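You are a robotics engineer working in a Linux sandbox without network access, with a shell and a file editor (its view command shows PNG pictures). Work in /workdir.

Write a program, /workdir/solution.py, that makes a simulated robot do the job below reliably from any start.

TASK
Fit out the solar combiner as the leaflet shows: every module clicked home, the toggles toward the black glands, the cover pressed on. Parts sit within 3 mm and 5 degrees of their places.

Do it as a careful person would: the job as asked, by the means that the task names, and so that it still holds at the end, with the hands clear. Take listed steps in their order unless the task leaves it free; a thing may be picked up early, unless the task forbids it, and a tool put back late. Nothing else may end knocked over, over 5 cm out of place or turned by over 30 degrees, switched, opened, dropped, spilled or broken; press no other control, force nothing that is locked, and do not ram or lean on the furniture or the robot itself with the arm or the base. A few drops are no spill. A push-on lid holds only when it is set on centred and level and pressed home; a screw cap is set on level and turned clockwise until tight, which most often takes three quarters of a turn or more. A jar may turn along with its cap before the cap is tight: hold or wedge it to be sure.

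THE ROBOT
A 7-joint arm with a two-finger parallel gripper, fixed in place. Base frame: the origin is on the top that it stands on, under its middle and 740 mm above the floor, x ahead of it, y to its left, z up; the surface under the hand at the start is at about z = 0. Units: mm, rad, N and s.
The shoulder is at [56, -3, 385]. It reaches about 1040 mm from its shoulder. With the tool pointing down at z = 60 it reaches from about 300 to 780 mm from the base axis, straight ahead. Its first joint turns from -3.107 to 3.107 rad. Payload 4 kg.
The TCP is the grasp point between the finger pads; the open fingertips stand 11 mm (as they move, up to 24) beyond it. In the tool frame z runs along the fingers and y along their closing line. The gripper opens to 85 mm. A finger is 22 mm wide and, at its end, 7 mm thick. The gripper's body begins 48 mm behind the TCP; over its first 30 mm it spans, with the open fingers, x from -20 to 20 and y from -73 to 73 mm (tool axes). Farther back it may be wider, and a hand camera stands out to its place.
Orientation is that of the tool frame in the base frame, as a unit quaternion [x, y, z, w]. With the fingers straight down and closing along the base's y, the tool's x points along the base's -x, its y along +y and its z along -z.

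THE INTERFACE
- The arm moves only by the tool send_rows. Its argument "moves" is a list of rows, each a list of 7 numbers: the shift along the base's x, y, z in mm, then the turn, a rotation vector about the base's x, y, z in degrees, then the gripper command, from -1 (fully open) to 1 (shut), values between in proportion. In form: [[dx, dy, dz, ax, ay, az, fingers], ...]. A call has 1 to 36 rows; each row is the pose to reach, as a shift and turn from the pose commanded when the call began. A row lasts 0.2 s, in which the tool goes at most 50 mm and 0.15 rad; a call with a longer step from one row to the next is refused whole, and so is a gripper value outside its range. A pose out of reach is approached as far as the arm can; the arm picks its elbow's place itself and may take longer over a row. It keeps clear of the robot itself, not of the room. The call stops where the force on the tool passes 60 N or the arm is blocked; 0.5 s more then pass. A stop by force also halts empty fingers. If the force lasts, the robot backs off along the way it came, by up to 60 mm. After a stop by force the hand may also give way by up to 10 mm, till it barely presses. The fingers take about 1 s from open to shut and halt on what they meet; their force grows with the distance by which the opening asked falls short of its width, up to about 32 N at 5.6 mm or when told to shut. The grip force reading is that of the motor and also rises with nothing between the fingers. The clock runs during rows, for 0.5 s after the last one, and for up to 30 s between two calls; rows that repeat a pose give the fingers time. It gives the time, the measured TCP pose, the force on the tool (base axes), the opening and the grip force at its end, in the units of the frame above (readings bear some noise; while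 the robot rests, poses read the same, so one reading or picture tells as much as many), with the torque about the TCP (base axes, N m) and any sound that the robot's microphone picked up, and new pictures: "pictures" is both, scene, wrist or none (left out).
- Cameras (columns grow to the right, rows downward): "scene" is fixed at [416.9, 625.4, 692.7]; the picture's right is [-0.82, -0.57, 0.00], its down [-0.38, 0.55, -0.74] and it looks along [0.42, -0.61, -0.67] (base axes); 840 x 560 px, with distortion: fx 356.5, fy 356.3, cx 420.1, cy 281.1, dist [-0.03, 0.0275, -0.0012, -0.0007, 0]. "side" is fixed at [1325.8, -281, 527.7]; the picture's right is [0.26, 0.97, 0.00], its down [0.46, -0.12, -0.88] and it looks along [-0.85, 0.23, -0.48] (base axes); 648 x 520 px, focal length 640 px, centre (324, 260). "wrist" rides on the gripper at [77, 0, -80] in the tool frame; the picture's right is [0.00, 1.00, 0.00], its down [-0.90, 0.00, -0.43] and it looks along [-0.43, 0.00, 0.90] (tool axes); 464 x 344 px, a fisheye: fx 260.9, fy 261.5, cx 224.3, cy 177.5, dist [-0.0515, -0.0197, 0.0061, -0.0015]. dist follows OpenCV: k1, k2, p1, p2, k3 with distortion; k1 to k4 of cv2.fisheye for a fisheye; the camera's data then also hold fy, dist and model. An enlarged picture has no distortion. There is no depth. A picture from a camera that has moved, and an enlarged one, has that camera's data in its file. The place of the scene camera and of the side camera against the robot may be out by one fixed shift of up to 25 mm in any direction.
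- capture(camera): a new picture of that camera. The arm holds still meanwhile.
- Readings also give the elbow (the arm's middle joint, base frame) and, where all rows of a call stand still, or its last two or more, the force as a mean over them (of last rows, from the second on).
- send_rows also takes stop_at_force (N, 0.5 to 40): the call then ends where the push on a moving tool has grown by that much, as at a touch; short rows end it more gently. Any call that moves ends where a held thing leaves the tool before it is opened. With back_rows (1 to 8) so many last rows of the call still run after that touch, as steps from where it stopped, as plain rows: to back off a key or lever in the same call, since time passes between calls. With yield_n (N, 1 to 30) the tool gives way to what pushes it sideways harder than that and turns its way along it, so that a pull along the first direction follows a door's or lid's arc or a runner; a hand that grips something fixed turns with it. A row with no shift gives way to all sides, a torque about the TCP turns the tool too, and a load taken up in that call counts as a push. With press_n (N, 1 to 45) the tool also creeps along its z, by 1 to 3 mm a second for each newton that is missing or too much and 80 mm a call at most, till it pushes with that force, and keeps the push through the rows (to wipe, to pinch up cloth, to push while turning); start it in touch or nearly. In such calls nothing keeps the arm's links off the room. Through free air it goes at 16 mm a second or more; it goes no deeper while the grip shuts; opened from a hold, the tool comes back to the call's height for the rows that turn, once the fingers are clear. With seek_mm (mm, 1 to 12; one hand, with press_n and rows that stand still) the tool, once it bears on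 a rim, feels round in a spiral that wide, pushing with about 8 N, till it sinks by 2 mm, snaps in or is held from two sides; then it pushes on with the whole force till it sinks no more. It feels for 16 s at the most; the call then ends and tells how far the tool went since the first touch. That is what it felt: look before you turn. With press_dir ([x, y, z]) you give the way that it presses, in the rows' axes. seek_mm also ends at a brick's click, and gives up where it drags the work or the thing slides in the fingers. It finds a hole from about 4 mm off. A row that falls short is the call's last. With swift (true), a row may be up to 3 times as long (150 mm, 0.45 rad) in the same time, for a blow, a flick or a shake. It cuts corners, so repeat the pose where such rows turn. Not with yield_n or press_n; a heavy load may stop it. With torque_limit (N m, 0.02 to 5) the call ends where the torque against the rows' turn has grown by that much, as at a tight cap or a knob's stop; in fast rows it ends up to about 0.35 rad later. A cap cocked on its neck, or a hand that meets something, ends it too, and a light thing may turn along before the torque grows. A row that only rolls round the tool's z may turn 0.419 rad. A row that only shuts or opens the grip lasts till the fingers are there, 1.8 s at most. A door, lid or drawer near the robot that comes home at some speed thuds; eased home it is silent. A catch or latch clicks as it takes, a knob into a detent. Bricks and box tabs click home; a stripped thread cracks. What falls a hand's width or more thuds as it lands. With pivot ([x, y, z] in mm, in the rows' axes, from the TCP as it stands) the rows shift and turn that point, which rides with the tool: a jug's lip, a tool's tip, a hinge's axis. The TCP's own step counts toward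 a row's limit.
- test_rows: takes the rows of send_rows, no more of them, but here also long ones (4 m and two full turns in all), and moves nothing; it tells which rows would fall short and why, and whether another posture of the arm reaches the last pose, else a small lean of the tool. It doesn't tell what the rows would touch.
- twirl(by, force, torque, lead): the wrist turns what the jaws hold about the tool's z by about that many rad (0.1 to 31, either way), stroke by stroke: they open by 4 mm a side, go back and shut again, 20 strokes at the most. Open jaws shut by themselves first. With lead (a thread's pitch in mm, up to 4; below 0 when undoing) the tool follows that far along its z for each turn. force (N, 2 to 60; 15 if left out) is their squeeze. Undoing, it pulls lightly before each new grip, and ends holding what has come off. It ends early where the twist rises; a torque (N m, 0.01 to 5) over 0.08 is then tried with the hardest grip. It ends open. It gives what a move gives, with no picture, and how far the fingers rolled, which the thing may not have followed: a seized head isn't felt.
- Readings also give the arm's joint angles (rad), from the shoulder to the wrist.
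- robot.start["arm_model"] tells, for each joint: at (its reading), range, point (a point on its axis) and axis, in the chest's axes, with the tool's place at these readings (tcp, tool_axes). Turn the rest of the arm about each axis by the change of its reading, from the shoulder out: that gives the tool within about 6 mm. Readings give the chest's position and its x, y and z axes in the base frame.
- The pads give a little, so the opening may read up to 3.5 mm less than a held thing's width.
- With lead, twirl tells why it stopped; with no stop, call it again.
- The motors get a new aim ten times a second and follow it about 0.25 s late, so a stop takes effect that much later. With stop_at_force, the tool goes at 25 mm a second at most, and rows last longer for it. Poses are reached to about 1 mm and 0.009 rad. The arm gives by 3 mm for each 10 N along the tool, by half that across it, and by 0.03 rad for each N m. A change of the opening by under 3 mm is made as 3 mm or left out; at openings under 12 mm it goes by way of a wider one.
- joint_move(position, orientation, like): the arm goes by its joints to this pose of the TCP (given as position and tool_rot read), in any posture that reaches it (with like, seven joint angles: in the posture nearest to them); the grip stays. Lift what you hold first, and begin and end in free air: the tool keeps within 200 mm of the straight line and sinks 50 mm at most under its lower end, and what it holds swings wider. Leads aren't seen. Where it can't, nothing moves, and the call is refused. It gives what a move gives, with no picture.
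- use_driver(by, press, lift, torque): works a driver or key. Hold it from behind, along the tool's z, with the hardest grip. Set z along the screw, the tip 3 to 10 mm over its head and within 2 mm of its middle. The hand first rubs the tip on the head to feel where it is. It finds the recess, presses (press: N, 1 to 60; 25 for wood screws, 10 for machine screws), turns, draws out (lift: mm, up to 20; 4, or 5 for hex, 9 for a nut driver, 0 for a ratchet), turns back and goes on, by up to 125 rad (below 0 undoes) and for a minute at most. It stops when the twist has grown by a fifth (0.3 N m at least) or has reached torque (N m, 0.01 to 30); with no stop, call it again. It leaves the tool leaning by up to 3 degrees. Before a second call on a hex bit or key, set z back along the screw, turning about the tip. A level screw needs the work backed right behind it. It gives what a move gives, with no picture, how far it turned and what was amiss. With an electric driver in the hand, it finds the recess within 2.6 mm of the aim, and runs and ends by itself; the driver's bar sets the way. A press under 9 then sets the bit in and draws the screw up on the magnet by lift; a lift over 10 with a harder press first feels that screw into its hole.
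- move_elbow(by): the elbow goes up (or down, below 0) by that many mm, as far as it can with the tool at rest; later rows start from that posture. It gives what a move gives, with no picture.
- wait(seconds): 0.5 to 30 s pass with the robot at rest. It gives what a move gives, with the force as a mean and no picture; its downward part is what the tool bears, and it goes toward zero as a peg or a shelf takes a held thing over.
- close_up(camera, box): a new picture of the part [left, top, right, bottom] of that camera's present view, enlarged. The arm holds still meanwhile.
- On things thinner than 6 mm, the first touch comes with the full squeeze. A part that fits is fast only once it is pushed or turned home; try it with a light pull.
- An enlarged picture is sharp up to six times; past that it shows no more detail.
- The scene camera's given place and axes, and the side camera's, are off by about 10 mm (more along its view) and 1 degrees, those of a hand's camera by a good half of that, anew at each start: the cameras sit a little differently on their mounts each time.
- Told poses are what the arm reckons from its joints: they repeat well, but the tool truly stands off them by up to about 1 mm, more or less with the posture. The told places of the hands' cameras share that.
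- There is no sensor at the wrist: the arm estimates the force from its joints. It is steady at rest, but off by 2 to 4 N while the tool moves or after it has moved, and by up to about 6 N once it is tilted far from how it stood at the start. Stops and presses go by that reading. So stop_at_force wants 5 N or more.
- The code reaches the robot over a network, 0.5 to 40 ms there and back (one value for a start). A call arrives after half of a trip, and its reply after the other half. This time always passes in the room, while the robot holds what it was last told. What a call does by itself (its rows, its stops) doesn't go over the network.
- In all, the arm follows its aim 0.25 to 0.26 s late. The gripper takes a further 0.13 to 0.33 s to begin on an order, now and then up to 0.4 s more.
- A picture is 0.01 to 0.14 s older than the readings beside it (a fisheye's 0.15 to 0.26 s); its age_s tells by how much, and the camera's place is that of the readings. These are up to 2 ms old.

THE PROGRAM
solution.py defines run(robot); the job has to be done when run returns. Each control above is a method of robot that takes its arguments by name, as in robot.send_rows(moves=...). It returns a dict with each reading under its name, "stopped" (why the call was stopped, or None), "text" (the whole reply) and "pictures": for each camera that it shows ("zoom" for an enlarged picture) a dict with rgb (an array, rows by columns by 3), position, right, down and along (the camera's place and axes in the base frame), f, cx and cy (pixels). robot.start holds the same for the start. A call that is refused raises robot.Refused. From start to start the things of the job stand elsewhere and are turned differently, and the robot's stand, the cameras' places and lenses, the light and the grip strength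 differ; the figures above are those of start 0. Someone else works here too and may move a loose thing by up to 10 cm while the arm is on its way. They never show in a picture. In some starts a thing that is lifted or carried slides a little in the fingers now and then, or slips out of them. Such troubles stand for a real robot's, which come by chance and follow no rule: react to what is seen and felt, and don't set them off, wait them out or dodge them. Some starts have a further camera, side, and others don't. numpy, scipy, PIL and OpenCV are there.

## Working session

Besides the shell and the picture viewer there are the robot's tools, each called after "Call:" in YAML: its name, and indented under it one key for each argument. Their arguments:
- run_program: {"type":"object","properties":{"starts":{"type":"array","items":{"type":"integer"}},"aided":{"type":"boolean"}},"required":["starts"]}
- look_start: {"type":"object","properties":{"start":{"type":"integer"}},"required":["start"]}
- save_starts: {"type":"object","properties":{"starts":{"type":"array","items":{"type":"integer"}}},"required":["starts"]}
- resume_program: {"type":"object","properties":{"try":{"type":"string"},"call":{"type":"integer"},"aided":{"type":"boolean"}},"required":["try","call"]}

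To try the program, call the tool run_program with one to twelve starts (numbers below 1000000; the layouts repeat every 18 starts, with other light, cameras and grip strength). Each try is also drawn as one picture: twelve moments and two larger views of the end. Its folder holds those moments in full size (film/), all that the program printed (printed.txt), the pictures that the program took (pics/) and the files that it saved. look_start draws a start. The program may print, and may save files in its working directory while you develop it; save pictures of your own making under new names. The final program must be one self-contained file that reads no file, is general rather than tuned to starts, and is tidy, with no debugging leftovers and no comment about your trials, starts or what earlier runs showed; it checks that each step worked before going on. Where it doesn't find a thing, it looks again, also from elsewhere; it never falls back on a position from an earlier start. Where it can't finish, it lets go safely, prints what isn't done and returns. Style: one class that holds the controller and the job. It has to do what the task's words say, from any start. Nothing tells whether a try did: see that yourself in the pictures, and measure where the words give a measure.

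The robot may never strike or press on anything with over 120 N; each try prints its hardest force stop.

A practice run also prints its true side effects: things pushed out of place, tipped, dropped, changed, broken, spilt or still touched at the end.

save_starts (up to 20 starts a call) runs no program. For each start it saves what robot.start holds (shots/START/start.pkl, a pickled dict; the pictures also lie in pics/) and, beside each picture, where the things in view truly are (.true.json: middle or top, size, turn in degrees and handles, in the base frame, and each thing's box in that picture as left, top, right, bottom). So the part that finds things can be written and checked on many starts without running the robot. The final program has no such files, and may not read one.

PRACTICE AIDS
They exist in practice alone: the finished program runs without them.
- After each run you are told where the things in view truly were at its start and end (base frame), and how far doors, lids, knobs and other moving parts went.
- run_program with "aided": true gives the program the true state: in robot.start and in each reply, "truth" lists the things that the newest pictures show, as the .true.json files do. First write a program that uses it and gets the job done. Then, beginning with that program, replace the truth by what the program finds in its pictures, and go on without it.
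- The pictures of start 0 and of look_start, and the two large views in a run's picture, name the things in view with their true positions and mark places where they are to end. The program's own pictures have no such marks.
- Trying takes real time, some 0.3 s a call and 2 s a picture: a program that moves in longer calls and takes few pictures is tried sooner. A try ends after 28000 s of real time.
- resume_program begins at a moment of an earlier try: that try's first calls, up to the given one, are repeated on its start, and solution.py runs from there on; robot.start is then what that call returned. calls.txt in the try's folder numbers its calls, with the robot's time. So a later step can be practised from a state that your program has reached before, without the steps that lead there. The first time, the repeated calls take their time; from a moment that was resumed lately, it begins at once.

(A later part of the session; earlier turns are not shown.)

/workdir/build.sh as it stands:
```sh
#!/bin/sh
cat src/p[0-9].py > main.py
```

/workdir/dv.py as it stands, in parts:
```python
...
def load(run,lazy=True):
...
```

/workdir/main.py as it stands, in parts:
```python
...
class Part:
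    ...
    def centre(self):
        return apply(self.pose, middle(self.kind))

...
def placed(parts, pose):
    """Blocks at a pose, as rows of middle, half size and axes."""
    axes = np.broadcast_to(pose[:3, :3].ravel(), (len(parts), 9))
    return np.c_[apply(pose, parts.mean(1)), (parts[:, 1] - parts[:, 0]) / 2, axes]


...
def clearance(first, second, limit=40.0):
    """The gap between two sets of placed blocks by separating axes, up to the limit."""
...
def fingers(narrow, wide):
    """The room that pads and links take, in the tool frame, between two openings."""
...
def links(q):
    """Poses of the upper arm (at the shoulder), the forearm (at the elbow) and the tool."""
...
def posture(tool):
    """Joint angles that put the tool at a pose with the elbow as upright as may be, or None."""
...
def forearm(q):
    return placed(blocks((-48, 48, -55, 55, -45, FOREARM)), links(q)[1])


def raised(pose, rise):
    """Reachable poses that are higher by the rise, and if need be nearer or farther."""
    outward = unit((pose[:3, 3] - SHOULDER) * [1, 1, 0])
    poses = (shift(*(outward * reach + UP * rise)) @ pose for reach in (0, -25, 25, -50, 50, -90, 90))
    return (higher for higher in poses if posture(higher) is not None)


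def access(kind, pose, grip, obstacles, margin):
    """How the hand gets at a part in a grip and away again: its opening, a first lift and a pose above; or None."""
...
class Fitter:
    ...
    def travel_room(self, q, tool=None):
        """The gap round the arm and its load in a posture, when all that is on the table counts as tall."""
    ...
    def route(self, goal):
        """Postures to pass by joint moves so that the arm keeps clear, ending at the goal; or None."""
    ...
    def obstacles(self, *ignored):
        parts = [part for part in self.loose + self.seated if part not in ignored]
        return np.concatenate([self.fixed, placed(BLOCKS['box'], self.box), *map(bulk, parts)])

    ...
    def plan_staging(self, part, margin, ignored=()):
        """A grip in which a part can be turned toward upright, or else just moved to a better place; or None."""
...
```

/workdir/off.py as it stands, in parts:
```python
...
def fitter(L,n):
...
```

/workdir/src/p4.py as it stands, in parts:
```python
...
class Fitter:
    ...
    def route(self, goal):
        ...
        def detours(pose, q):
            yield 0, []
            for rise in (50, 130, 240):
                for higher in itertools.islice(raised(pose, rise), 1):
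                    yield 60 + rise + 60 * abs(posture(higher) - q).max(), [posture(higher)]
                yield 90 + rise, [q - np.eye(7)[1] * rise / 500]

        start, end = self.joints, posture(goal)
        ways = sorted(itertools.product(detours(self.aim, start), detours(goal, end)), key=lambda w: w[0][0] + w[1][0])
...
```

```bash
cd /workdir; cat off.py; cat dev1.py; sed -n 1,280p src/p1.py
```

```text
from dv import *
def fitter(L,n):
    v=[v for v in L['views'] if v.n<=n][-1]
    f=Fitter.__new__(Fitter); f.box=L['box']; f.fixed=L['fixed']; f.leaflet=L['leaflet']; f.area=L['area']; f.mount=L['mount']
    f.loose=[Part(*k) for k in v.known]; f.seats=[Part(k,f.box@p) for k,p in SEATS]; f.seated=[x for x in f.seats if any(near(x.pose,k[1],1,1) for k in v.seated)]; f.hints=[]; f.failures=[]; f.dragged=[]
    f.held=v.held and Part(*v.held); f.aim=v.tool
    q=getattr(v,'q',None); q=posture(v.tool) if q is None else q
    f.reading={'tool_rot':Rotation.from_matrix(v.tool[:3,:3]).as_quat(),'position':v.tool[:3,3],'joint angles':q}
    return f,v
import pickle,time,contextlib,traceback,sys
from lay import *
np.set_printoptions(suppress=True,precision=1,linewidth=170)
def r1(x): return np.round(np.array(x,float),1)
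def six(p): return r1(np.r_[p[:3,3],rotvec(p[:3,:3])])
def tag(p): return f'{p.kind[:5]}:{rest_of(p.pose)[:2]}({p.centre[0]:.0f},{p.centre[1]:.0f}){p.merit:.2f}'+'*'*p.marked
class Dev(Fitter):
    verbose=False
    def say(s,*a): print(f'[{s.robot.n} {s.reading["time_s"]:.0f}s]',*a,flush=True)
    def picture(s,point,radius):
        v=super().picture(point,radius); v.rgb=s.robot.last['pictures']['zoom']['rgb']; v.tool=s.tool; v.q=s.joints; v.truth=s.robot.last.get('truth'); v.held=s.held and (s.held.kind,s.held.pose.copy()); v.n=s.robot.n; v.items=[]
        v.seated=[(p.kind,p.pose) for p in s.seated]; v.known=[(p.kind,p.pose,p.merit,p.marked) for p in s.loose]
        s.flush(); s.views=[v]; return v
    def flush(s):
        with open('log.pkl','ab') as f:
            for v in s.views: pickle.dump((SimpleNamespace(**{**v.__dict__,'image':None,'maps':None}),dict(box=s.box,mount=s.mount,leaflet=s.leaflet,fixed=s.fixed,area=s.area)),f)
        s.views=[]
    def note(s,v,suspect=None):
        b=list(s.loose); super().note(v,suspect); v.items=[(p.kind,p.pose) for p in s.loose]
        g=[tag(p) for p in b if p not in s.loose]; n=[tag(p) for p in s.loose if p not in b]
        if g or n: s.say('  note','-',*g,'+',*n)
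        v.maps=None
        if s.area is not None:
            for t in v.truth or []:
                if max(t['size'])<200 and 'combiner' not in t['name'] and 'foot_top_z' in t and all(np.linalg.norm(p.centre-t['centre'])>8 for p in s.loose+s.seated):
                    key=(t['name'],*np.round(np.array(t['centre'])/4))
                    if key not in s.__dict__.setdefault('odd',set()): s.odd.add(key); s.say('  UNSEEN',t['name'],t['centre'],'box',r1(apply(inv(s.box),t['centre'])).round(),'tilt',t['tilt'],t['foot_top_z'])
    def study(s,point):
        if not s.missing(): return
        b=list(s.loose); n=s.robot.n; super().study(point); v=s.views[-1]; v.items=[(p.kind,p.pose) for p in s.loose]; v.known=[(p.kind,p.pose,p.merit,p.marked) for p in s.loose]
        s.say('study',r1(apply(inv(s.box),point)).round(),'calls',s.robot.n-n,[(tag(p),p.astray*1,apply(inv(s.box),p.centre).round().tolist(),round(np.degrees(np.arccos(p.pose[2,2]))),min((round(np.linalg.norm(p.centre-t['centre']),1) for t in v.truth or []),default=None)) for p in s.loose if p not in b].__str__().replace('np.float64','').replace('np.int64',''))
    def nudge(s,p): n=len(s.dragged); s.say('nudge',tag(p)); super().nudge(p); s.say('NUDGE',[r1(apply(inv(s.box),e[:3,3])) for e in s.dragged[n:]])
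    def leg(s,q,h=3):
        q0,t0,n=s.joints,s.reading['time_s'],s.robot.n
        super().leg(q,h)
        e=s.reading['time_s']-t0-0.65-2.87*abs(s.joints-q0).max()
        if s.robot.n==n+1 and (e-s.robot.gap>0.8 or abs(s.joints-q).max()>0.2): s.say('DETOUR',round(e,1),round(s.robot.gap,1),q0.round(2).tolist(),q.round(2).tolist(),round(abs(s.joints-q).max(),2),bool(s.held))
    def inspect(s,p): s.say('inspect',tag(p)); super().inspect(p)
    def pick(s,p,g): s.say('PICK',tag(p),'w',g.width,'tilt',round(np.degrees(np.arccos(min(1,-(p.pose@g.pose)[2,2]))))); super().pick(p,g)
    def put_down(s,rest): s.say('put_down',rest); super().put_down(rest)
    def push_home(s):
        s.say('push_home'); s.verbose=True; k=s.held.kind
        try: super().push_home(); s.say('SEATED',k)
        finally: s.verbose=False
    def check_seats(s,parts,*views):
        import main
        n=s.robot.n; orig=main.in_place; rec=[]
        def ip(view,part,others):
            e=examine(view,part.kind,part.pose,others,True); d=inv(part.pose)@e.pose
            rec.append(f'{part.kind[0]}{e.merit:.2f}/{np.linalg.norm(d[:3,3]):.1f}/{np.linalg.norm(rotvec(d[:3,:3])):.1f}'+'*'*e.marked); view.items=view.items+[(e.kind,e.pose)]
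            return orig(view,part,others)
        main.in_place=ip
        try: super().check_seats(parts,*views)
        finally:
            main.in_place=orig; v=s.views[-1]
            s.say('  seat' if len(parts)==1 else 'AUDIT',*rec,'calls',s.robot.n-n,[(r1(apply(inv(parts[-1].pose),t['centre'])-middle(parts[-1].kind)).tolist(),t['tilt']) for t in v.truth or [] if np.linalg.norm(t['centre']-parts[-1].centre)<9])
    def check_hold(s,first=False):
        a=s.held.pose; v=super().check_hold(first); s.say('  hold',six(inv(a)@s.held.pose),round(s.held.merit,2),'open',s.reading['opening']); v.items=[(s.held.kind,s.tool@s.held.pose)]
        return v
    def move(s,goal,*a,**k):
        ok=super().move(goal,*a,**k); r=s.reading
        p=inv(s.seat(s.held.kind).pose)@s.tool@s.held.pose if s.verbose and s.held else None
        if p is not None and (p[2,3]<7 or not ok): s.say('    ~',six(p),'F',r1(r['ft_force']@s.box[:3,:3]),'M',r1(r['moment']@s.box[:3,:3]),(r['stopped'] or '')[:50],r.get('heard') or '')
        elif not ok or r.get('heard'): s.say('   stop' if not ok else '   heard',(r['stopped'] or '')[:150] or ' '.join(l for l in r['text'].splitlines() if 'short' in l),r.get('heard') or '')
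        return ok
class Tap:
    def __init__(s,r): s.r=r; s.n=0; s.q=s.p=0; s.c=time.process_time(); s.gap=0; s.since=0
    def __getattr__(s,n):
        f=getattr(s.r,n)
        if n in('start','Refused'): return f
        def g(**k):
            s.since+=time.process_time()-s.c; s.c=time.process_time()
            try: s.last=f(**k); s.gap=s.since; s.since=s.since*(n=='close_up'); s.c=time.process_time()
            except s.r.Refused as e:
                print('REFUSED',n,e,{a:np.round(b,2).tolist() for a,b in k.items() if a not in('moves','camera')},'from',s.q,s.p); raise
            s.n+=1
            s.q=s.last.get('joint angles',s.q); s.p=s.last.get('position',s.p)
            if n!='send_rows' and s.last.get('heard'): print('   HEARD',n,s.last['heard'])
            return s.last
        return g
def run(robot,res=None,job=None):
    t0=time.time(); end='done'
    if res: d=resumed(robot,*res)
    else: d=Dev(Tap(robot)); d.views=[]; d.start0=robot.start
    pickle.dump({k:v for k,v in d.start0.items() if k in('pictures','position','tool_rot')},open('start.pkl','wb'))
    with open('out.txt','w') as f, contextlib.redirect_stdout(f):
        try:
            if job and not res: d.survey()
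            if job: job(d)
            d.fit_out()
        except Exception as e: traceback.print_exc(file=f); end=repr(e)
    d.flush()
    o=open('out.txt').read()
    print(end,'seated',len(d.seated),'picks',o.count('PICK'),'troubles',o.count('Trouble:'),'cpu',round(time.process_time()),'wall',round(time.time()-t0))
def resumed(robot,run,n):
    """a Dev with the state that an earlier try had at call n"""
    from dv import load; L=load(run,False); v=[v for v in L['views'] if v.n<=n][-1]
    st=L['start']
    t=Tap(robot); d=Dev(SimpleNamespace(start=st)); d.robot=t; d.start0=st; t.n=n; d.views=[]
    d.reading=robot.start if 'tool_rot' in robot.start else t.wait(seconds=0.5); d.aim=d.tool
    d.box,d.fixed,d.leaflet,d.area,d.mount=L['box'],L['fixed'],L['leaflet'],L['area'],L['mount']
    d.loose=[Part(*k) for k in v.known]; [setattr(p,'inspected',p.astray) for p in d.loose]; d.seats=[Part(k,d.box@p) for k,p in SEATS]; d.seated=[x for x in d.seats if any(near(x.pose,k[1],1,1) for k in v.seated)]
    if v.held:
        d.held=Part(*v.held); w=min((z[2] for z in ZONES[d.held.kind]),key=lambda w:abs(w-d.reading['opening']))
        d.grip=SimpleNamespace(pose=inv(d.held.pose),width=w); d.width=w-SQUEEZE
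    else: d.width=min(85,d.reading['opening'])
    return d
def truth(d,name=''):
    r=d.robot.send_rows(moves=[[0,0,0,0,0,0,1-2*d.width/85]],pictures='both')
    print('  truth',[(t['name'][-7:],r1(apply(inv(d.box),t['centre'])).tolist(),t['tilt']) for t in r['truth'] if name in t['name'] and abs(apply(inv(d.box),t['centre'])[1])<40])
"""Fits out the solar combiner: breakers, isolator, surge base, cartridges, end stop and cover.

Lengths are in mm and forces in N. A pose is a 4x4 matrix, in the robot's base frame unless said
otherwise. The frame of the box, and of each part as it sits in the box, has x along the rail
toward the end stop, y away from the glands and z up, from the middle of its underside.
"""
import itertools
from collections import Counter
from contextlib import suppress
from dataclasses import dataclass
from functools import lru_cache
from types import SimpleNamespace

import cv2
import numpy as np
from scipy.fft import irfft2, next_fast_len, rfft2
from scipy.ndimage import uniform_filter
from scipy.optimize import least_squares
from scipy.spatial.transform import Rotation

UP = np.array([0.0, 0.0, 1.0])


# ---------------------------------------------------------------- poses

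def frame(axes=np.eye(3), origin=(0, 0, 0)):
    pose = np.eye(4)
    pose[:3, :3], pose[:3, 3] = axes, origin
    return pose


def shift(x=0.0, y=0.0, z=0.0):
    return frame(origin=(x, y, z))


def turn(x=0.0, y=0.0, z=0.0):
    """A turn by a rotation vector in degrees."""
    return frame(cv2.Rodrigues(np.radians([x, y, z]))[0])


def about_z(angle):
    c, s = np.cos(angle), np.sin(angle)
    return np.array([[c, -s, 0], [s, c, 0], [0, 0, 1]])


def about_y(angle):
    c, s = np.cos(angle), np.sin(angle)
    return np.array([[c, 0, s], [0, 1, 0], [-s, 0, c]])


def twist(values):
    """A pose from a shift and a rotation vector in degrees."""
    return shift(*values[:3]) @ turn(*values[3:])


def inv(pose):
    return frame(pose[:3, :3].T, -pose[:3, :3].T @ pose[:3, 3])


def apply(pose, points):
    return np.asarray(points, float) @ pose[:3, :3].T + pose[:3, 3]


def rotvec(axes):
    return Rotation.from_matrix(axes).as_rotvec(degrees=True)


def near(first, second, distance, angle):
    """Whether two poses differ by less than a distance and an angle in degrees."""
    return bool(np.linalg.norm(first[:3, 3] - second[:3, 3]) < distance
                and np.sum(first[:3, :3] * second[:3, :3]) > 1 + 2 * np.cos(np.radians(angle)))


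def unit(vector):
    return vector / np.linalg.norm(vector, axis=-1, keepdims=True)


def wrap(angle):
    return (angle + np.pi) % (2 * np.pi) - np.pi


def heading(vector):
    return np.degrees(np.arctan2(vector[1], vector[0]))


# ---------------------------------------------------------------- shapes

def blocks(*rows):
    """Rows of (x0, x1, y0, y1, z0, z1) as an array of low and high corners."""
    return np.array([row[:6] for row in rows], float).reshape(-1, 3, 2).transpose(0, 2, 1)


def pair(x0, x1, y0, y1, *rest):
    return [(x0, x1, y0, y1, *rest), (x0, x1, -y1, -y0, *rest)]


def module(half, toggle, colour):
    return [*pair(-half, half, 17.85, 40, 0, 5, 'white'), (-half, half, -40, 40, 5, 44, 'white'),
            (-half, half, -22.5, 22.5, 44, 64, 'white'), (-toggle, toggle, -17, -7, 64, 70.7, colour)]


SHAPES = {
    'box': [(-98, 98, -68, 68, 0, 5.1, 'case'), *pair(-98, 98, 61.1, 68, 5.1, 25.2, 'case'),
            (91.1, 98, -61.1, 61.1, 5.1, 25.2, 'case'), (-98, -91.1, -61.1, 61.1, 5.1, 25.2, 'case'),
            *pair(-94.3, 94.3, 61.1, 64.2, 25.2, 31.5, 'case'),
            (91.1, 94.3, -61.1, 61.1, 25.2, 31.5, 'case'), (-94.3, -91.1, -61.1, 61.1, 25.2, 31.5, 'case'),
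            (-76.2, 87.7, -17.2, 17.2, 5.1, 11.9, 'case'), (-75.3, 84.05, 44, 58.15, 5.1, 5.2, 'label'),
            *pair(98, 113.9, 36.3, 53.8, 0, 3.4, 'case'), *pair(-113.9, -98, 36.3, 53.8, 0, 3.4, 'case'),
            (-84.8, -76.2, -22.3, 22.3, 5.1, 39.7, 'black'),
            *[(x - 8, x + 8, -85, -68, 5, 21, 'gland') for x in (-66, -33, 0, 33, 66)]],
    'breaker': module(8.8, 5.7, 'blue'),
    'isolator': module(17.8, 14.1, 'red'),
    'surge base': [*pair(-17.8, 17.8, 17.85, 40, 0, 5, 'slate'), (-17.8, 17.8, -40, 40, 5, 22, 'slate'),
                   *pair(-17.8, 17.8, 23, 40, 22, 44, 'slate')],
    'cartridge': [(-8.85, 8.85, -22.5, 22.5, 0, 42, 'orange'), (-5, 5, -4, 4, 42, 42.1, 'green')],
    'end stop': [*pair(-4.5, 4.5, 17.8, 22.5, 0, 5, 'yellow'), (-4.5, 4.5, -22.5, 22.5, 5, 33, 'yellow')],
    'cover': [(-98, 98, -68, 68, 0, 63, 'glass'), (-25, 25, -7, 7, 63, 77, 'handle')],
    'leaflet foot': [(-250, 250, -50, 50, -1, 0, 'table'), (-210, 210, 0, 50, 0, 1, 'white')],
}
BLOCKS = {kind: blocks(*rows) for kind, rows in SHAPES.items()}
COLOURS = {kind: np.array([row[6] for row in rows]) for kind, rows in SHAPES.items()}
CORNERS = np.array(list(itertools.product((0, 1), repeat=3)))
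RESTS = {'upright': turn(), 'left': turn(y=-90), 'right': turn(y=90),
         'front': turn(x=-90), 'back': turn(x=90), 'over': turn(x=180)}

ONE_WAY_ROUND = ('breaker', 'isolator')
QUARTER_TURNS = Rotation.create_group('O').as_matrix()


@dataclass(eq=False)
class Part:
    """A part, how well it last matched a picture, and whether its toggle or window has been seen."""
    kind: str
    pose: np.ndarray
    merit: float = 1.0
    marked: bool = False
    inspected: bool = False

    @property
    def centre(self):
        return apply(self.pose, middle(self.kind))

    @property
    def astray(self):
        """Whether it leans, or lies on something other than the table."""
        return abs(self.pose[2, :3]).max() < np.cos(np.radians(3)) or lowest(self.kind, self.pose) > 3


def opaque(kind):
    return BLOCKS[kind][COLOURS[kind] != 'glass']


def corners(parts):
    return parts[:, None, 0] + CORNERS * (parts[:, None, 1] - parts[:, None, 0])


@lru_cache(maxsize=None)
def middle(kind):
    return (BLOCKS[kind][:, 0].min(0) + BLOCKS[kind][:, 1].max(0)) / 2


def lowest(kind, pose):
    return apply(pose, corners(BLOCKS[kind]))[..., 2].min()


@lru_cache(maxsize=None)
def height(kind, rest):
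    """How high the middle of a part is in a rest."""
    return -lowest(kind, RESTS[rest] @ shift(*-middle(kind)))


def resting(kind, rest, yaw, spot):
    """The pose of a part that rests on the table with its middle over the spot."""
    return frame(about_z(np.radians(yaw)), (spot[0], spot[1], height(kind, rest))) @ RESTS[rest] @ shift(*-middle(kind))


def rest_of(pose):
    return max(RESTS, key=lambda rest: RESTS[rest][2, :3] @ pose[2, :3])


def alike(kind, pose):
    """The poses in which a part looks and fits the same."""
    return [pose] if kind in ONE_WAY_ROUND else [pose, pose @ turn(z=180)]


def placed(parts, pose):
    """Blocks at a pose, as rows of middle, half size and axes."""
    axes = np.broadcast_to(pose[:3, :3].ravel(), (len(parts), 9))
    return np.c_[apply(pose, parts.mean(1)), (parts[:, 1] - parts[:, 0]) / 2, axes]


TABLE = placed(blocks((-2000, 2000, -2000, 2000, -100, 0)), np.eye(4))


def inside(points, parts):
    return ((points[..., None, :] > parts[:, 0]) & (points[..., None, :] < parts[:, 1])).all(-1).any(-1)


def clearance(first, second, limit=40.0):
    """The gap between two sets of placed blocks by separating axes, up to the limit."""
    axes = second[:, 6:].reshape(-1, 3, 3)
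    offset = first[:, None, :3] - second[None, :, :3]
    outside = np.maximum(abs(np.einsum('abi,bij->abj', offset, axes)) - second[None, :, 3:6], 0)
    i, j = np.nonzero(np.linalg.norm(outside, axis=2) - np.linalg.norm(first[:, None, 3:6], axis=2) < limit)
    if len(i) == 0:
        return limit
    a, b = first[i, 6:].reshape(-1, 3, 3).transpose(0, 2, 1), axes[j].transpose(0, 2, 1)
    tests = np.concatenate([a, b, np.cross(a[:, :, None], b[:, None]).reshape(-1, 9, 3)], axis=1)
    gaps = (abs(tests @ offset[i, j][..., None]) - abs(tests @ a.transpose(0, 2, 1)) @ first[i, 3:6, None]
            - abs(tests @ b.transpose(0, 2, 1)) @ second[j, 3:6, None])[..., 0]
    size = np.linalg.norm(tests, axis=2)
    return min(limit, np.where(size > 0.01, gaps / np.maximum(size, 0.01), -np.inf).max(1).min())


# ---------------------------------------------------------------- the robot

SHOULDER = np.array([60.0, 0.0, 384.8])
UPPER_ARM, FOREARM, HAND = 420.8, 314.3, 309.5
JOINT_LIMITS = np.array([2.9, 2.1, 2.9, 2.48, 2.6, 1.98, 2.9])
FULLY_OPEN = 85.0
STAND = blocks((-105, 121, -133, 216, 69, 101), (-110, 115, -100, 100, 0, 69), (-105, -30, 130, 205, 101, 1200),
               *[(10, 110, -50, 50, z, z + 85) for z in range(101, 440, 85)])
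DOWN = frame(np.diag([1.0, -1.0, -1.0]))
HAND_BODY = blocks((-38, 38, -42, 42, -110, -48), (-20, 20, -73, 73, -78, -48), (38, 97, -20, 20, -116, -73),
                   (-54, -28, -30, 30, -119, -78), (-47, 47, -47, 47, -355, -110), (0, 82, -47, 47, -165, -135))


def fingertip(width):
    """How far the fingertips stand beyond the TCP at an opening."""
    return np.sqrt(57.5 ** 2 - (width / 2 - 5.7) ** 2) - 33


def fingers(narrow, wide):
    """The room that pads and links take, in the tool frame, between two openings."""
    far, near = fingertip(narrow), fingertip(wide)
    return blocks(*pair(-11, 11, narrow / 2, wide / 2 + 7.5, near - 20, far),
                  *pair(-13, 13, narrow / 2, wide / 2 + 15, near - 38, far - 20),
                  *pair(-20, 20, narrow / 2, wide / 2 + 30, -48, far - 37),
                  *pair(-20, 20, 0.4 * narrow, wide / 2, -48, near - 52), (-20, 20, -wide / 2, wide / 2, -60, -45))


def links(q):
    """Poses of the upper arm (at the shoulder), the forearm (at the elbow) and the tool."""
    upper = about_z(q[0]) @ about_y(q[1])
    fore = upper @ about_z(-q[2]) @ about_y(q[3])
    tool = fore @ about_z(-q[4]) @ about_y(q[5]) @ about_z(np.pi - q[6])
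    elbow = SHOULDER + UPPER_ARM * upper[:, 2]
    return (frame(upper, SHOULDER), frame(fore, elbow),
            frame(tool, elbow + FOREARM * fore[:, 2] + HAND * tool[:, 2]))


def posture(tool):
    """Joint angles that put the tool at a pose with the elbow as upright as may be, or None."""
    reach = tool[:3, 3] - HAND * tool[:3, 2] - SHOULDER
    length = np.linalg.norm(reach)
    if not 255 < length < 730:
        return None
    along = reach / length
    up = unit(UP - along * along[2])
    side = unit(np.array([along[1], -along[0], 0]))
    flat = np.arctan(tool[:3, 2] @ side / (tool[:3, 2] @ up + 1e-9))
    foot = (UPPER_ARM ** 2 - FOREARM ** 2 + length ** 2) / (2 * length)
    for swivel in (0, np.clip(flat, -0.3, 0.3), 0.3, -0.3, 0.6, -0.6):
        elbow = foot * along + np.sqrt(UPPER_ARM ** 2 - foot ** 2) * (up * np.cos(swivel) + side * np.sin(swivel))
        q1, q2 = np.arctan2(elbow[1], elbow[0]), np.arccos(elbow[2] / UPPER_ARM)
        if elbow[:2] @ reach[:2] < 0:
            q1, q2 = wrap(q1 + np.pi), -q2
        upper = about_z(q1) @ about_y(q2)
        fore = upper.T @ (reach - elbow) / FOREARM
        q3, q4 = -np.arctan2(fore[1], fore[0]), np.arccos(min(fore[2], 1))
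        hand = (upper @ about_z(-q3) @ about_y(q4)).T @ tool[:3, :3]
        q5, q6 = -np.arctan2(hand[1, 2], hand[0, 2]), np.arccos(min(hand[2, 2], 1))
        q7 = np.pi - np.arctan2(hand[2, 1], -hand[2, 0])
        if abs(q5) > 2:
            q5, q6, q7 = q5 + np.pi, -q6, q7 + np.pi
        q = wrap(np.array([q1, q2, q3, q4, q5, q6, q7]))
        if (abs(q) < JOINT_LIMITS).all() and (abs(q6) > 0.2 or swivel == flat):
            return q
    return None
```

```bash
cd /workdir; cat > t71.py <<'E'
from off import *
np.set_printoptions(suppress=True,precision=2,linewidth=170)
L=load('050_start120',False)
f,v=fitter(L,962)
print(v.n,[(p.kind,p.centre.round()) for p in f.loose])
p=[p for p in f.loose if p.kind=='end stop'][0]
plan=f.plan_staging(p,3.0)
way=access(p.kind,p.pose,plan.grip,f.obstacles(p),3)
print('tool',v.tool, 'q',f.joints,'room',f.travel_room(f.joints))
g=way.above; end=posture(g)
print('goal',g,end,f.travel_room(end))
for q in np.linspace(f.joints,end,15): print(q,round(f.travel_room(q),1), links(q)[2][:3,3])
print(f.route(g))
print(f.box)
E
python3 t71.py
```

```text
961 [('cover', array([187., 346.,  37.])), ('end stop', array([ 99., 508.,   5.]))]
tool [[  0.49   0.86   0.09  67.6 ]
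 [  0.85  -0.5    0.15 455.1 ]
 [  0.17   0.    -0.98 183.1 ]
 [  0.     0.     0.     1.  ]] q [ 1.6   0.56 -0.02  1.95  0.22  0.5  -0.76] room 28.18638910259382
goal [[  0.61   0.5    0.61  87.54]
 [  0.35  -0.87   0.35 501.6 ]
 [  0.71  -0.    -0.71 134.87]
 [  0.     0.     0.     1.  ]] [ 1.96  0.88  0.    1.93  1.37  0.8  -2.68] 19.35236407415151
[ 1.6   0.56 -0.02  1.95  0.22  0.5  -0.76] 28.2 [ 69.32 455.57 183.6 ]
[ 1.63  0.58 -0.02  1.95  0.31  0.52 -0.9 ] 23.0 [ 72.23 448.67 174.53]
[ 1.65  0.61 -0.02  1.94  0.39  0.54 -1.04] 17.7 [ 75.96 443.12 166.56]
[ 1.68  0.63 -0.01  1.94  0.47  0.56 -1.17] 12.4 [ 80.27 439.07 159.68]
[ 1.71  0.65 -0.01  1.94  0.55  0.59 -1.31] 7.0 [ 84.9  436.64 153.85]
[ 1.73  0.68 -0.01  1.94  0.63  0.61 -1.45] 1.5 [ 89.58 435.92 149.01]
[ 1.76  0.7  -0.01  1.94  0.72  0.63 -1.59] -4.0 [ 94.01 436.98 145.08]
[ 1.78  0.72 -0.01  1.94  0.8   0.65 -1.72] -6.9 [ 97.92 439.8  141.99]
[ 1.81  0.74 -0.01  1.94  0.88  0.67 -1.86] -2.0 [101.   444.38 139.64]
[ 1.83  0.77 -0.01  1.94  0.96  0.69 -2.  ] 2.5 [102.98 450.63 137.94]
[ 1.86  0.79 -0.01  1.94  1.04  0.71 -2.14] 6.6 [103.58 458.43 136.75]
[ 1.89  0.81 -0.    1.94  1.13  0.73 -2.27] 10.4 [102.55 467.64 135.98]
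[ 1.91  0.84 -0.    1.94  1.21  0.75 -2.41] 13.8 [ 99.67 478.07 135.49]
[ 1.94  0.86 -0.    1.93  1.29  0.78 -2.55] 16.8 [ 94.72 489.47 135.16]
[ 1.96  0.88  0.    1.93  1.37  0.8  -2.68] 19.4 [ 87.54 501.6  134.87]
None
[[ -1.    -0.     0.   479.84]
 [  0.    -1.    -0.   345.07]
 [  0.    -0.     1.    -0.  ]
 [  0.     0.     0.     1.  ]]
```

```bash
cd /workdir; cat >> t71.py <<'E'
def detours(pose,q):
    yield 'none',[]
    for rise in (50,130,240):
        for higher in itertools.islice(raised(pose,rise),1): yield f'r{rise}',[posture(higher)]
        yield f'q{rise}',[q-np.eye(7)[1]*rise/500]
start=f.joints
for (a,fi),(b,se) in itertools.product(detours(f.aim,start),detours(g,end)):
    legs=list(itertools.pairwise([start,*fi,*se,end]))
    print(a,b,[round(min(f.travel_room(q) for q in np.linspace(x,y,12)),1) for x,y in legs])
q=end
moving=np.r_[forearm(q), placed(np.r_[HAND_BODY, fingers(0, FULLY_OPEN)], links(q)[2])]
print([[round(clearance(m[None],x[None]),0) for x in f.fixed] for m in moving[:8]])
E
python3 t71.py | tail -52
```

```text
 [  0.    -0.     1.    -0.  ]
 [  0.     0.     0.     1.  ]]
none none [np.float64(-6.0)]
none r50 [np.float64(-20.7), np.float64(-14.4)]
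none q50 [np.float64(-18.3), np.float64(-9.0)]
none r130 [np.float64(-50.1), np.float64(-50.1)]
none q130 [np.float64(-50.1), np.float64(-50.1)]
none r240 [np.float64(-50.1), np.float64(-50.1)]
none q240 [np.float64(-50.1), np.float64(-50.1)]
r50 none [np.float64(24.8), np.float64(-15.5)]
r50 r50 [np.float64(24.8), np.float64(-28.6), np.float64(-14.4)]
r50 q50 [np.float64(24.8), np.float64(-24.3), np.float64(-9.0)]
r50 r130 [np.float64(24.8), np.float64(-50.1), np.float64(-50.1)]
r50 q130 [np.float64(24.8), np.float64(-50.1), np.float64(-50.1)]
r50 r240 [np.float64(24.8), np.float64(-50.1), np.float64(-50.1)]
r50 q240 [np.float64(24.8), np.float64(-50.1), np.float64(-50.1)]
q50 none [np.float64(27.4), np.float64(-13.4)]
q50 r50 [np.float64(27.4), np.float64(-28.1), np.float64(-14.4)]
q50 q50 [np.float64(27.4), np.float64(-24.1), np.float64(-9.0)]
q50 r130 [np.float64(27.4), np.float64(-50.1), np.float64(-50.1)]
q50 q130 [np.float64(27.4), np.float64(-50.1), np.float64(-50.1)]
q50 r240 [np.float64(27.4), np.float64(-50.1), np.float64(-50.1)]
q50 q240 [np.float64(27.4), np.float64(-50.1), np.float64(-50.1)]
r130 none [np.float64(24.8), np.float64(-22.3)]
r130 r50 [np.float64(24.8), np.float64(-30.7), np.float64(-14.4)]
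r130 q50 [np.float64(24.8), np.float64(-29.3), np.float64(-9.0)]
r130 r130 [np.float64(24.8), np.float64(-50.1), np.float64(-50.1)]
r130 q130 [np.float64(24.8), np.float64(-50.1), np.float64(-50.1)]
r130 r240 [np.float64(24.8), np.float64(-50.1), np.float64(-50.1)]
r130 q240 [np.float64(24.8), np.float64(-50.1), np.float64(-50.1)]
q130 none [np.float64(26.3), np.float64(-20.8)]
q130 r50 [np.float64(26.3), np.float64(-32.4), np.float64(-14.4)]
q130 q50 [np.float64(26.3), np.float64(-28.2), np.float64(-9.0)]
q130 r130 [np.float64(26.3), np.float64(-50.1), np.float64(-50.1)]
q130 q130 [np.float64(26.3), np.float64(-50.1), np.float64(-50.1)]
q130 r240 [np.float64(26.3), np.float64(-50.1), np.float64(-50.1)]
q130 q240 [np.float64(26.3), np.float64(-50.1), np.float64(-50.1)]
r240 none [np.float64(24.8), np.float64(-22.3)]
r240 r50 [np.float64(24.8), np.float64(-36.2), np.float64(-14.4)]
r240 q50 [np.float64(24.8), np.float64(-32.1), np.float64(-9.0)]
r240 r130 [np.float64(24.8), np.float64(-50.1), np.float64(-50.1)]
r240 q130 [np.float64(24.8), np.float64(-50.1), np.float64(-50.1)]
r240 r240 [np.float64(24.8), np.float64(-50.1), np.float64(-50.1)]
r240 q240 [np.float64(24.8), np.float64(-50.1), np.float64(-50.1)]
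q240 none [np.float64(25.0), np.float64(-28.1)]
q240 r50 [np.float64(25.0), np.float64(-35.5), np.float64(-14.4)]
q240 q50 [np.float64(25.0), np.float64(-35.5), np.float64(-9.0)]
q240 r130 [np.float64(25.0), np.float64(-50.1), np.float64(-50.1)]
q240 q130 [np.float64(25.0), np.float64(-50.1), np.float64(-50.1)]
q240 r240 [np.float64(25.0), np.float64(-50.1), np.float64(-50.1)]
q240 q240 [np.float64(25.0), np.float64(-50.1), np.float64(-50.1)]
[[40.0, 40.0, np.float64(19.0), 40.0, 40.0, 40.0, 40.0, 40.0, 40.0], [40.0, 40.0, 40.0, 40.0, 40.0, 40.0, 40.0, 40.0, 40.0], [40.0, 40.0, 40.0, 40.0, 40.0, 40.0, 40.0, 40.0, 40.0], [40.0, 40.0, 40.0, 40.0, 40.0, 40.0, 40.0, 40.0, 40.0], [40.0, 40.0, 40.0, 40.0, 40.0, 40.0, 40.0, 40.0, 40.0], [40.0, 40.0, 40.0, 40.0, 40.0, 40.0, 40.0, 40.0, 40.0], [40.0, 40.0, 40.0, 40.0, 40.0, 40.0, 40.0, 40.0, 40.0], [40.0, 40.0, 40.0, 40.0, 40.0, 40.0, 40.0, 40.0, 40.0]]
```

```bash
cd /workdir; cp -r src src_v4; python3 - <<'E'
s=open('src/p4.py').read()
old="""                yield 90 + rise, [q - np.eye(7)[1] * rise / 500]
"""
new="""                yield 90 + rise, [q - np.eye(7)[1] * rise / 500]
            yield 400, [q - [0.25 * q[0], 0.2, 0, 0, 0, 0, 0]]
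"""
assert old in s
open('src/p4.py','w').write(s.replace(old,new))
E
./build.sh; python3 t71.py | sed -n 24,32p
```

```text
[ 1.96  0.88  0.    1.93  1.37  0.8  -2.68] 19.4 [ 87.54 501.6  134.87]
[array([ 1.54,  0.62, -0.01,  1.94,  0.8 ,  0.65, -1.72]), array([ 1.47,  0.68,  0.  ,  1.93,  1.37,  0.8 , -2.68]), array([ 1.96,  0.88,  0.  ,  1.93,  1.37,  0.8 , -2.68])]
[[ -1.    -0.     0.   479.84]
 [  0.    -1.    -0.   345.07]
 [  0.    -0.     1.    -0.  ]
 [  0.     0.     0.     1.  ]]
none none [np.float64(-6.0)]
none r50 [np.float64(-20.7), np.float64(-14.4)]
none q50 [np.float64(-18.3), np.float64(-9.0)]
```

```bash
cd /workdir; sed -n 1,330p src/p2.py
```

```text
# ---------------------------------------------------------------- pictures

MARKS = ('blue', 'red', 'green')
SMALL_MARKS = {'blue': 10.0, 'red': 10.0, 'green': 10.0, 'handle': 8.0, 'gland': 4.0}
ROUNDING = {'case': 0.5, 'label': 0.5, 'handle': 2.0, 'glass': 0.0, 'green': 0.0}
SURE_MATCH, GOOD_MATCH, FAIR_MATCH = 0.7, 0.6, 0.42
EITHER_WAY = ('upright', 'left', 'front', 'over')
RESTS_TO_TRY = {'breaker': tuple(RESTS)[:5], 'isolator': tuple(RESTS)[:5], 'surge base': EITHER_WAY,
                'cartridge': EITHER_WAY, 'end stop': EITHER_WAY, 'cover': ('upright',)}
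KINDS_BY_COLOUR = {'vivid': ('cartridge', 'end stop'), 'white': ('breaker', 'isolator', 'surge base'),
                   'dark': ('surge base', 'cover')}
LOOKALIKES = {'breaker': [turn(z=180)], 'isolator': [turn(z=180)], 'cartridge': [turn(x=90), turn(x=180), turn(x=-90)]}
MAP_OF = {'handle': 'dark', 'gland': 'dark', 'black': 'dark', 'orange': 'vivid', 'yellow': 'vivid', 'slate': 'case',
          'label': 'case'}


def make_view(picture):
    axes = Rotation.from_matrix(np.c_[picture['right'], picture['down'], picture['along']]).as_matrix()
    pose = frame(axes, picture['position'])
    return SimpleNamespace(image=cv2.GaussianBlur(picture['rgb'].astype(np.float32), (0, 0), 0.7),
                           pose=pose, told=pose, f=picture['f'], centre=np.array([picture['cx'], picture['cy']]),
                           size=np.array(picture['rgb'].shape[1::-1]), screens=[], maps=None, riddles=[])


def project(view, points):
    local = apply(inv(view.pose), points)
    return view.centre + view.f * local[..., :2] / np.maximum(local[..., 2:], 1.0)


def ground(view, pixels, height):
    """Where the rays through these pixels meet a level plane."""
    pixels = np.atleast_2d(pixels)
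    rays = np.c_[(pixels - view.centre) / view.f, np.ones(len(pixels))] @ view.pose[:3, :3].T
    return view.pose[:3, 3] + rays * (height - view.pose[2, 3]) / np.minimum(rays[:, 2:], -0.05)


def outline(view, parts, pose, image=None, values=itertools.repeat(1)):
    """Paints the blocks, in their order, as the view sees them."""
    image = np.zeros(view.size[::-1], np.uint8) if image is None else image
    points = apply(pose, corners(parts))
    ahead = ((points - view.pose[:3, 3]) @ view.pose[:3, 2]).min(1) > 10
    for pixels, shown, value in zip(project(view, points), ahead, values):
        if shown:
            cv2.fillConvexPoly(image, cv2.convexHull(np.round(pixels * 16).astype(np.int32)), int(value), shift=4)
    return image


def paint(view, kind, pose):
    """For each colour of a part, where the view should show it."""
    parts, colours = BLOCKS[kind], COLOURS[kind]
    names = list(dict.fromkeys(colours))
    facing = apply(inv(pose), view.pose[:3, 3])[2] > parts[:, 0, 2]
    order = np.argsort(np.where(colours == names[0], 1, 2 * facing), kind='stable')
    labels = outline(view, parts[order], pose, values=[names.index(c) + 1 for c in colours[order]])
    return {name: labels == k + 1 for k, name in enumerate(names) if name != 'glass'}


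def ramp(values, low, high):
    return np.clip((values - low) / (high - low), 0, 1)


def colour_maps(view):
    """How much each pixel looks like each colour (0 to 1), judged against the table around it."""
    if view.maps is None:
        log = np.log(view.image + 8)
        features = np.dstack([log[..., 1] - log[..., 0], log[..., 1] - log[..., 2], log[..., 1]])
        small = cv2.resize(features, (58, 58), interpolation=cv2.INTER_AREA)
        plausible = (small[..., 1] > -0.15) & (small[..., 2] > np.percentile(small[..., 2], 75) - 0.9)
        table = plausible & (small[..., 0] > np.percentile(small[..., 0][plausible], 85) - 0.1)
        for _ in range(3):
            weight = cv2.GaussianBlur(table.astype(np.float32), (0, 0), 7)[..., None]
            level = cv2.GaussianBlur(small * table[..., None], (0, 0), 7)
            level = (level + 0.01 * np.median(small[table], axis=0)) / (weight + 0.01)
            table = plausible & (small[..., 0] > level[..., 0] - 0.05) & (small[..., 2] > level[..., 2] - 0.4)
        teal, warm, light = cv2.split(features - cv2.resize(level, tuple(view.size)))
        bare = ramp(teal, -0.045, -0.105)
        plain = ramp(warm, 0.35, 0.2) * ramp(warm, -0.3, -0.15) * ramp(teal, -0.6, -0.45)
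        dark = ramp(light, -0.25, -0.6) * ramp(teal, 0.05, -0.05) * ramp(warm, 0.45, 0.3)
        vivid = ramp(warm, 0.15, 0.28)
        reddish = ramp(-features[..., 0] / np.maximum(warm, 0.1), 0.2, 0.45)
        view.maps = {
            'table': (1 - bare) * (1 - dark) * (1 - vivid) * ramp(warm, -0.3, -0.15),
            'white': bare * plain * ramp(light, -1.0, -0.6),
            'dark': np.maximum(dark, bare * plain * ramp(light, -0.05, -0.25)),
            'case': np.maximum(bare, dark),
            'slate': np.maximum(dark, bare * plain * ramp(light, 0.15, -0.15)),
            'vivid': vivid * np.maximum(bare, 1 - dark),
            'orange': vivid * reddish,
            'yellow': vivid * (1 - reddish),
            'blue': ramp(warm, -0.15, -0.3),
            'red': ramp(teal, -0.45, -0.65) * ramp(warm, 0.45, 0.3),
            'green': vivid * ramp(teal, -0.1, 0.0),
        }
    return view.maps


def gains(view):
    """The colour maps as votes from -1 to 1; pixels behind the view's screens cast none."""
    free = np.ones(view.size[::-1], np.float32)
    for parts, pose in view.screens:
        free[outline(view, parts, pose) > 0] = 0
    return {name: (2 * value - 1).astype(np.float32) * free for name, value in colour_maps(view).items()}


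def from_above(view, maps, point, span, step):
    """The maps as a camera at the same place would see them looking straight down at a point."""
    count = int(2 * span / step) | 1
    top = SimpleNamespace(pose=frame(np.diag([1.0, -1.0, -1.0]), view.pose[:3, 3]), size=np.array([count, count]),
                          f=(view.pose[2, 3] - point[2]) / step, centre=np.zeros(2))
    top.centre = count // 2 - project(top, point)
    pixels = np.stack(np.meshgrid(np.arange(count), np.arange(count)), axis=-1).reshape(-1, 2)
    source = project(view, ground(top, pixels, point[2])).astype(np.float32).reshape(count, count, 2)
    return top, {name: cv2.remap(value, source, None, cv2.INTER_LINEAR) for name, value in maps.items()}


def match(view, votes, kind, rests, point, span, step, yaws, ring=0):
    """Tries a part at every place within span of a point; gives (score, pose) for each rest and yaw, best first."""
    radius = 0.62 * np.linalg.norm(opaque(kind)[:, 1].max(0) - opaque(kind)[:, 0].min(0)) + ring + 8
    names = {MAP_OF.get(colour, colour) for colour in COLOURS[kind] if colour != 'glass'} | {'table'}
    top, maps = from_above(view, {name: votes[name] for name in names}, point, span + radius, step)
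    size, margin = [next_fast_len(int(top.size[0]), real=True)] * 2, int(span / step)
    spectra = {name: rfft2(value, size) for name, value in maps.items()}
    stamp = SimpleNamespace(pose=top.pose, f=top.f, centre=top.centre - margin, size=top.size - 2 * margin)
    found = []
    for rest in rests:
        level = point[2] if kind == 'cover' else height(kind, rest)
        centre = ground(top, top.size // 2, level)[0]
        for yaw in yaws:
            masks = paint(stamp, kind, resting(kind, rest, yaw, centre))
            layers = [(MAP_OF.get(name, name), mask, SMALL_MARKS.get(name, 1.0)) for name, mask in masks.items()]
            if ring:
                body = np.any(list(masks.values()), axis=0).astype(np.uint8)
                layers.append(('table', cv2.dilate(body, np.ones((3, 3)), iterations=round(ring / step)) > body, 2.0))
            score = irfft2(sum(spectra[name] * rfft2(np.float32(weight) * mask, size).conj()
                               for name, mask, weight in layers), size)
            _, best, _, peak = cv2.minMaxLoc(score[:2 * margin + 1, :2 * margin + 1])
            spot = ground(top, top.size // 2 + np.array(peak) - margin, level)[0]
            found.append((best * step ** 2, resting(kind, rest, yaw, spot)))
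    return sorted(found, key=lambda item: -item[0])


@lru_cache(maxsize=None)
def edges(kind):
    """A part's edges in short pieces: middles, half vectors, the two face normals, rounding, worth."""
    parts, pieces = BLOCKS[kind], []
    for (low, high), colour in zip(parts, COLOURS[kind]):
        step, worth = 14 if kind == 'box' or colour == 'glass' else 6, 0.1 if colour == 'glass' else 1.0
        for axis, ends in itertools.product(range(3), itertools.product((-1, 1), repeat=2)):
            length = high[axis] - low[axis]
            if length < 3 or colour == 'gland':
                continue
            along, first, second = np.roll(np.eye(3), -axis, axis=0) * [[1], [ends[0]], [ends[1]]]
            count = int(np.ceil(length / step))
            for k in range(count):
                point = (low + high) / 2 + (high - low) * ((first + second) / 2 + along * ((k + 0.5) / count - 0.5))
                probes = point + 0.04 * np.array([first + second, first - second, second - first])
                filled = inside(probes, parts)
                if not filled.any() or (filled[0] and filled.sum() == 2):
                    rounding = 0 if filled.any() else ROUNDING.get(colour, 0.8)
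                    pieces.append((point, along * length / count / 2, first, second, rounding, worth))
    return [np.array(column) for column in zip(*pieces)]


def hidden(points, eye, parts):
    """Which points are screened from the eye by the blocks, all in one frame."""
    ray = eye - points
    ray = np.where(abs(ray) < 1e-9, 1e-9, ray)[:, None]
    first, second = (parts[:, 0] + 0.02 - points[:, None]) / ray, (parts[:, 1] - 0.02 - points[:, None]) / ray
    enter, leave = np.minimum(first, second).max(2), np.maximum(first, second).min(2)
    return ((enter < leave) & (leave > 1e-4) & (enter < 1)).any(1)


def unscreened(view, points, others, border=2):
    """Which points are in the picture and not behind its screens or the other things."""
    pixels = project(view, points)
    seen = (pixels > border).all(1) & (pixels < view.size - 1 - border).all(1)
    for parts, place in [*view.screens, *others]:
        seen[seen] = ~hidden(apply(inv(place), points[seen]), apply(inv(place), view.pose[:3, 3]), parts)
    return seen


def trace(view, kind, pose, reach, others):
    """For each visible piece of edge, the picture's contrast across it, out to reach on both sides."""
    points, halves, first, second, rounding, worth = edges(kind)
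    eye = apply(inv(pose), view.pose[:3, 3])
    world = apply(pose, points)
    pixels = project(view, world)
    run = project(view, apply(pose, points + halves)) - pixels
    seen = unscreened(view, world, [(opaque(kind), pose), *others], border=6) & (np.linalg.norm(run, axis=1) > 1.2)
    if seen.sum() < 8:
        return None
    points, halves, first, second, rounding, run = (
        column[seen] for column in (points, halves, first, second, rounding, run))
    normal = unit(np.cross(halves, points - eye))
    a, b = (normal * first).sum(1, keepdims=True), (normal * second).sum(1, keepdims=True)
    inward = np.where(a * b > 0, normal * np.sign(a + b) - first - second, -0.29 * (first + second))
    points = points + inward * rounding[:, None]
    pixels, across = project(view, apply(pose, points)), unit(run[:, ::-1] * [-1, 1])
    grain = apply(inv(view.pose) @ pose, points)[:, 2] / view.f
    count = int(2 * max(1.5, reach / np.median(grain))) + 2
    grid = (pixels[:, None, None] + across[:, None, None] * np.arange(-count - 1, count + 2)[:, None, None] / 2
            + run[:, None, None] * np.linspace(-0.75, 0.75, 7)[:, None])
    samples = cv2.remap(view.image, grid.reshape(len(pixels), -1, 2).astype(np.float32), None, cv2.INTER_LINEAR,
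                        borderMode=cv2.BORDER_REPLICATE).reshape(len(pixels), -1, 7, 3).mean(2)
    return SimpleNamespace(points=points, pixels=pixels, across=across, grain=grain, worth=worth[seen],
                           steps=np.arange(-count, count + 1) / 2,
                           contrast=np.linalg.norm(samples[:, 2:] - samples[:, :-2], axis=2))


def sweep(view, kind, pose, spread, others, axes):
    """Tries a grid of poses within the spread; gives the one with most contrast on its edges, and the grid's step."""
    pivot = frame(axes, apply(pose, middle(kind)))
    lever = np.linalg.norm(edges(kind)[0] - middle(kind), axis=1).max()
    seen = trace(view, kind, pose, 1.5 * (np.linalg.norm(spread[:3]) + lever * np.radians(max(spread[3:]))), others)
    if seen is None:
        return pose, 1.0
    moves = [pivot @ twist(unit_step) @ inv(pivot) @ pose for unit_step in np.eye(6)]
    shifted = np.array([project(view, apply(moved, seen.points)) for moved in moves])
    slopes = ((shifted - seen.pixels) * seen.across).sum(2)
    extent = 1.3 * np.array(spread) * np.sqrt((slopes ** 2).mean(1))
    step = 1.0
    while np.prod(2 * (extent // step) + 1) > 8000:
        step *= 1.15
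    grid = np.stack(np.meshgrid(*[np.arange(-n, n + 1) * 1.3 * s * step / max(e, 1e-9)
                                  for n, s, e in zip(extent // step, spread, extent)]), axis=-1).reshape(-1, 6)
    profile = np.sqrt(np.minimum(seen.contrast, 25))
    profile = cv2.GaussianBlur(cv2.dilate(profile, np.ones((1, int(1.5 * step) | 1))), (0, 0), step, sigmaY=0.01)
    index = np.clip(np.rint(2 * grid @ slopes).astype(int) + len(seen.steps) // 2, 0, len(seen.steps) - 1)
    score = profile[np.arange(len(profile)), index].mean(1) - 0.02 * ((grid / spread) ** 2).sum(1)
    return pivot @ twist(grid[score.argmax()]) @ inv(pivot) @ pose, step * np.median(seen.grain)


def sightings(view, kind, pose, reach, others):
    """Rows for the visible pieces of edge: the point, the plane in which the view shows it, strength, noise, worth."""
    seen = trace(view, kind, pose, reach, others)
    if seen is None:
        return np.zeros((0, 10))
    contrast, steps = seen.contrast, seen.steps[1:-1]
    peaks = (contrast[:, 1:-1] >= contrast[:, 2:]) & (contrast[:, 1:-1] > contrast[:, :-2])
    best = (np.sqrt(contrast[:, 1:-1]) * peaks * np.exp(-(steps / steps[-1]) ** 2)).argmax(1)
    before, peak, after = (contrast[np.arange(len(best)), best + k] for k in range(3))
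    offset = steps[best] + 0.25 * np.clip((before - after) / np.minimum(before - 2 * peak + after, -1e-6), -1, 1)
    found = (seen.pixels + seen.across * offset[:, None] - view.centre) / view.f
    planes = unit(np.c_[seen.across, -(seen.across * found).sum(1)]) @ view.pose[:3, :3].T
    return np.c_[seen.points, planes, planes @ view.pose[:3, 3], ramp(peak, 1.0, 10) * peaks.any(1),
                 0.12 + 0.4 * seen.grain, seen.worth]


def refine(views, kind, pose, expected, spread, others, axes, reaches):
    """Draws a part's edges onto the nearest ones in the views; gives the pose and how well they lie there (0 to 1)."""
    scale = np.r_[1, 1, 1, [np.pi / 180] * 3]
    firmness = 1 / (np.array(spread) * scale) ** 2
    for reach in reaches:
        rows = np.concatenate([sightings(view, kind, pose, reach, others) for view in views])
        if len(rows) == 0:
            return pose, 0.0
        points, planes, (levels, strength, noise, worth) = rows[:, :3], rows[:, 3:6], rows[:, 6:].T
        for _ in range(3):
            world, pivot = apply(pose, points), apply(pose, middle(kind))
            miss = (world * planes).sum(1) - levels
            weight = strength / (1 + (miss / np.maximum(noise, reach / 3)) ** 2) / (3 * noise) ** 2
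            slopes = np.c_[planes @ axes, np.cross(world - pivot, planes) @ axes]
            drift = np.r_[(pivot - apply(expected, middle(kind))) @ axes,
                          rotvec(pose[:3, :3] @ expected[:3, :3].T) @ axes] * scale
            change = -np.linalg.solve(slopes.T * weight @ slopes + np.diag(firmness),
                                      slopes.T @ (weight * miss) + firmness * drift)
            pose = frame(axes, pivot) @ twist(change / scale) @ inv(frame(axes, pivot)) @ pose
    return pose, np.average(np.exp(-0.5 * (miss / (1.5 * noise)) ** 2) * np.sqrt(strength), weights=worth)


def fit(view, kind, expected, spread, others=(), axes=np.eye(3)):
    """The pose at which a part's edges lie on those in the view, and how well they do (0 to 1).

    Spread is how far that may well be from the expected pose, along and about the axes (mm, degrees).
    """
    pose, step = sweep(view, kind, expected, spread, others, axes)
    return refine([view], kind, pose, expected, spread, others, axes, (2.0 * step + 0.5, 1.2 * step + 0.4, 0.8, 0.6))


def box_in(view, point, span, yaws):
    """The box's pose in one view, and how well its edges agree."""
    _, guess = match(view, gains(view), 'box', ['upright'], point, span, 2.5, yaws, ring=12)[0]
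    pose, _ = fit(view, 'box', guess, (6, 6, 9, 0.6, 0.6, 2))
    return fit(view, 'box', pose, (2, 2, 4, 1, 1, 1))


def right_way_round(view, box):
    """How much better the pose fits than its half turn, by the label strip, the black stop and the glands."""
    def rating(pose):
        masks = paint(view, 'box', pose)
        label, stop = (np.log(view.image[masks[name]] + 8).mean() for name in ('label', 'black'))
        return label - stop - colour_maps(view)['table'][masks['gland']].mean()
    return rating(box) - rating(box @ turn(z=180))


def calibrate(views, poses):
    """The wrist camera's true seat on its mount and the box's pose, from the box as each view shows it."""
    level = shift(*poses[0][:2, 3]) @ turn(z=heading(poses[0][:3, 0]))
    marks = corners(blocks((-70, 70, -45, 45, 5, 30)))[0]
    best = np.zeros(12)
    for spread in (2.5, 1.5, None):
        relative = [inv(view.pose) @ pose for view, pose in zip(views, poses)]

        def misses(x):
            gaps = [apply(view.told @ twist(x[:6]) @ seen, marks) - apply(level @ twist(x[6:]), marks)
                    for view, seen in zip(views, relative)]
            return np.r_[np.ravel(gaps) / 1.2, x / [8, 8, 8, 1, 1, 1, 30, 30, 0.05, 0.1, 0.1, 3]]

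        best = least_squares(misses, best, loss='soft_l1').x
        mount, box = twist(best[:6]), level @ twist(best[6:])
        for view in views:
            view.pose = view.told @ mount
        if spread:
            poses = [fit(view, 'box', box, (spread, spread, spread, 0.4, 0.4, 0.4))[0] for view in views]
    return mount, box


def solid(part):
    """A part as a screen: its opaque blocks and its pose."""
    return opaque(part.kind), part.pose


def bulk(part):
    return placed(BLOCKS[part.kind], part.pose)


def covering(view, screens):
    covered = np.zeros(view.size[::-1], np.uint8)
    for parts, pose in screens:
```

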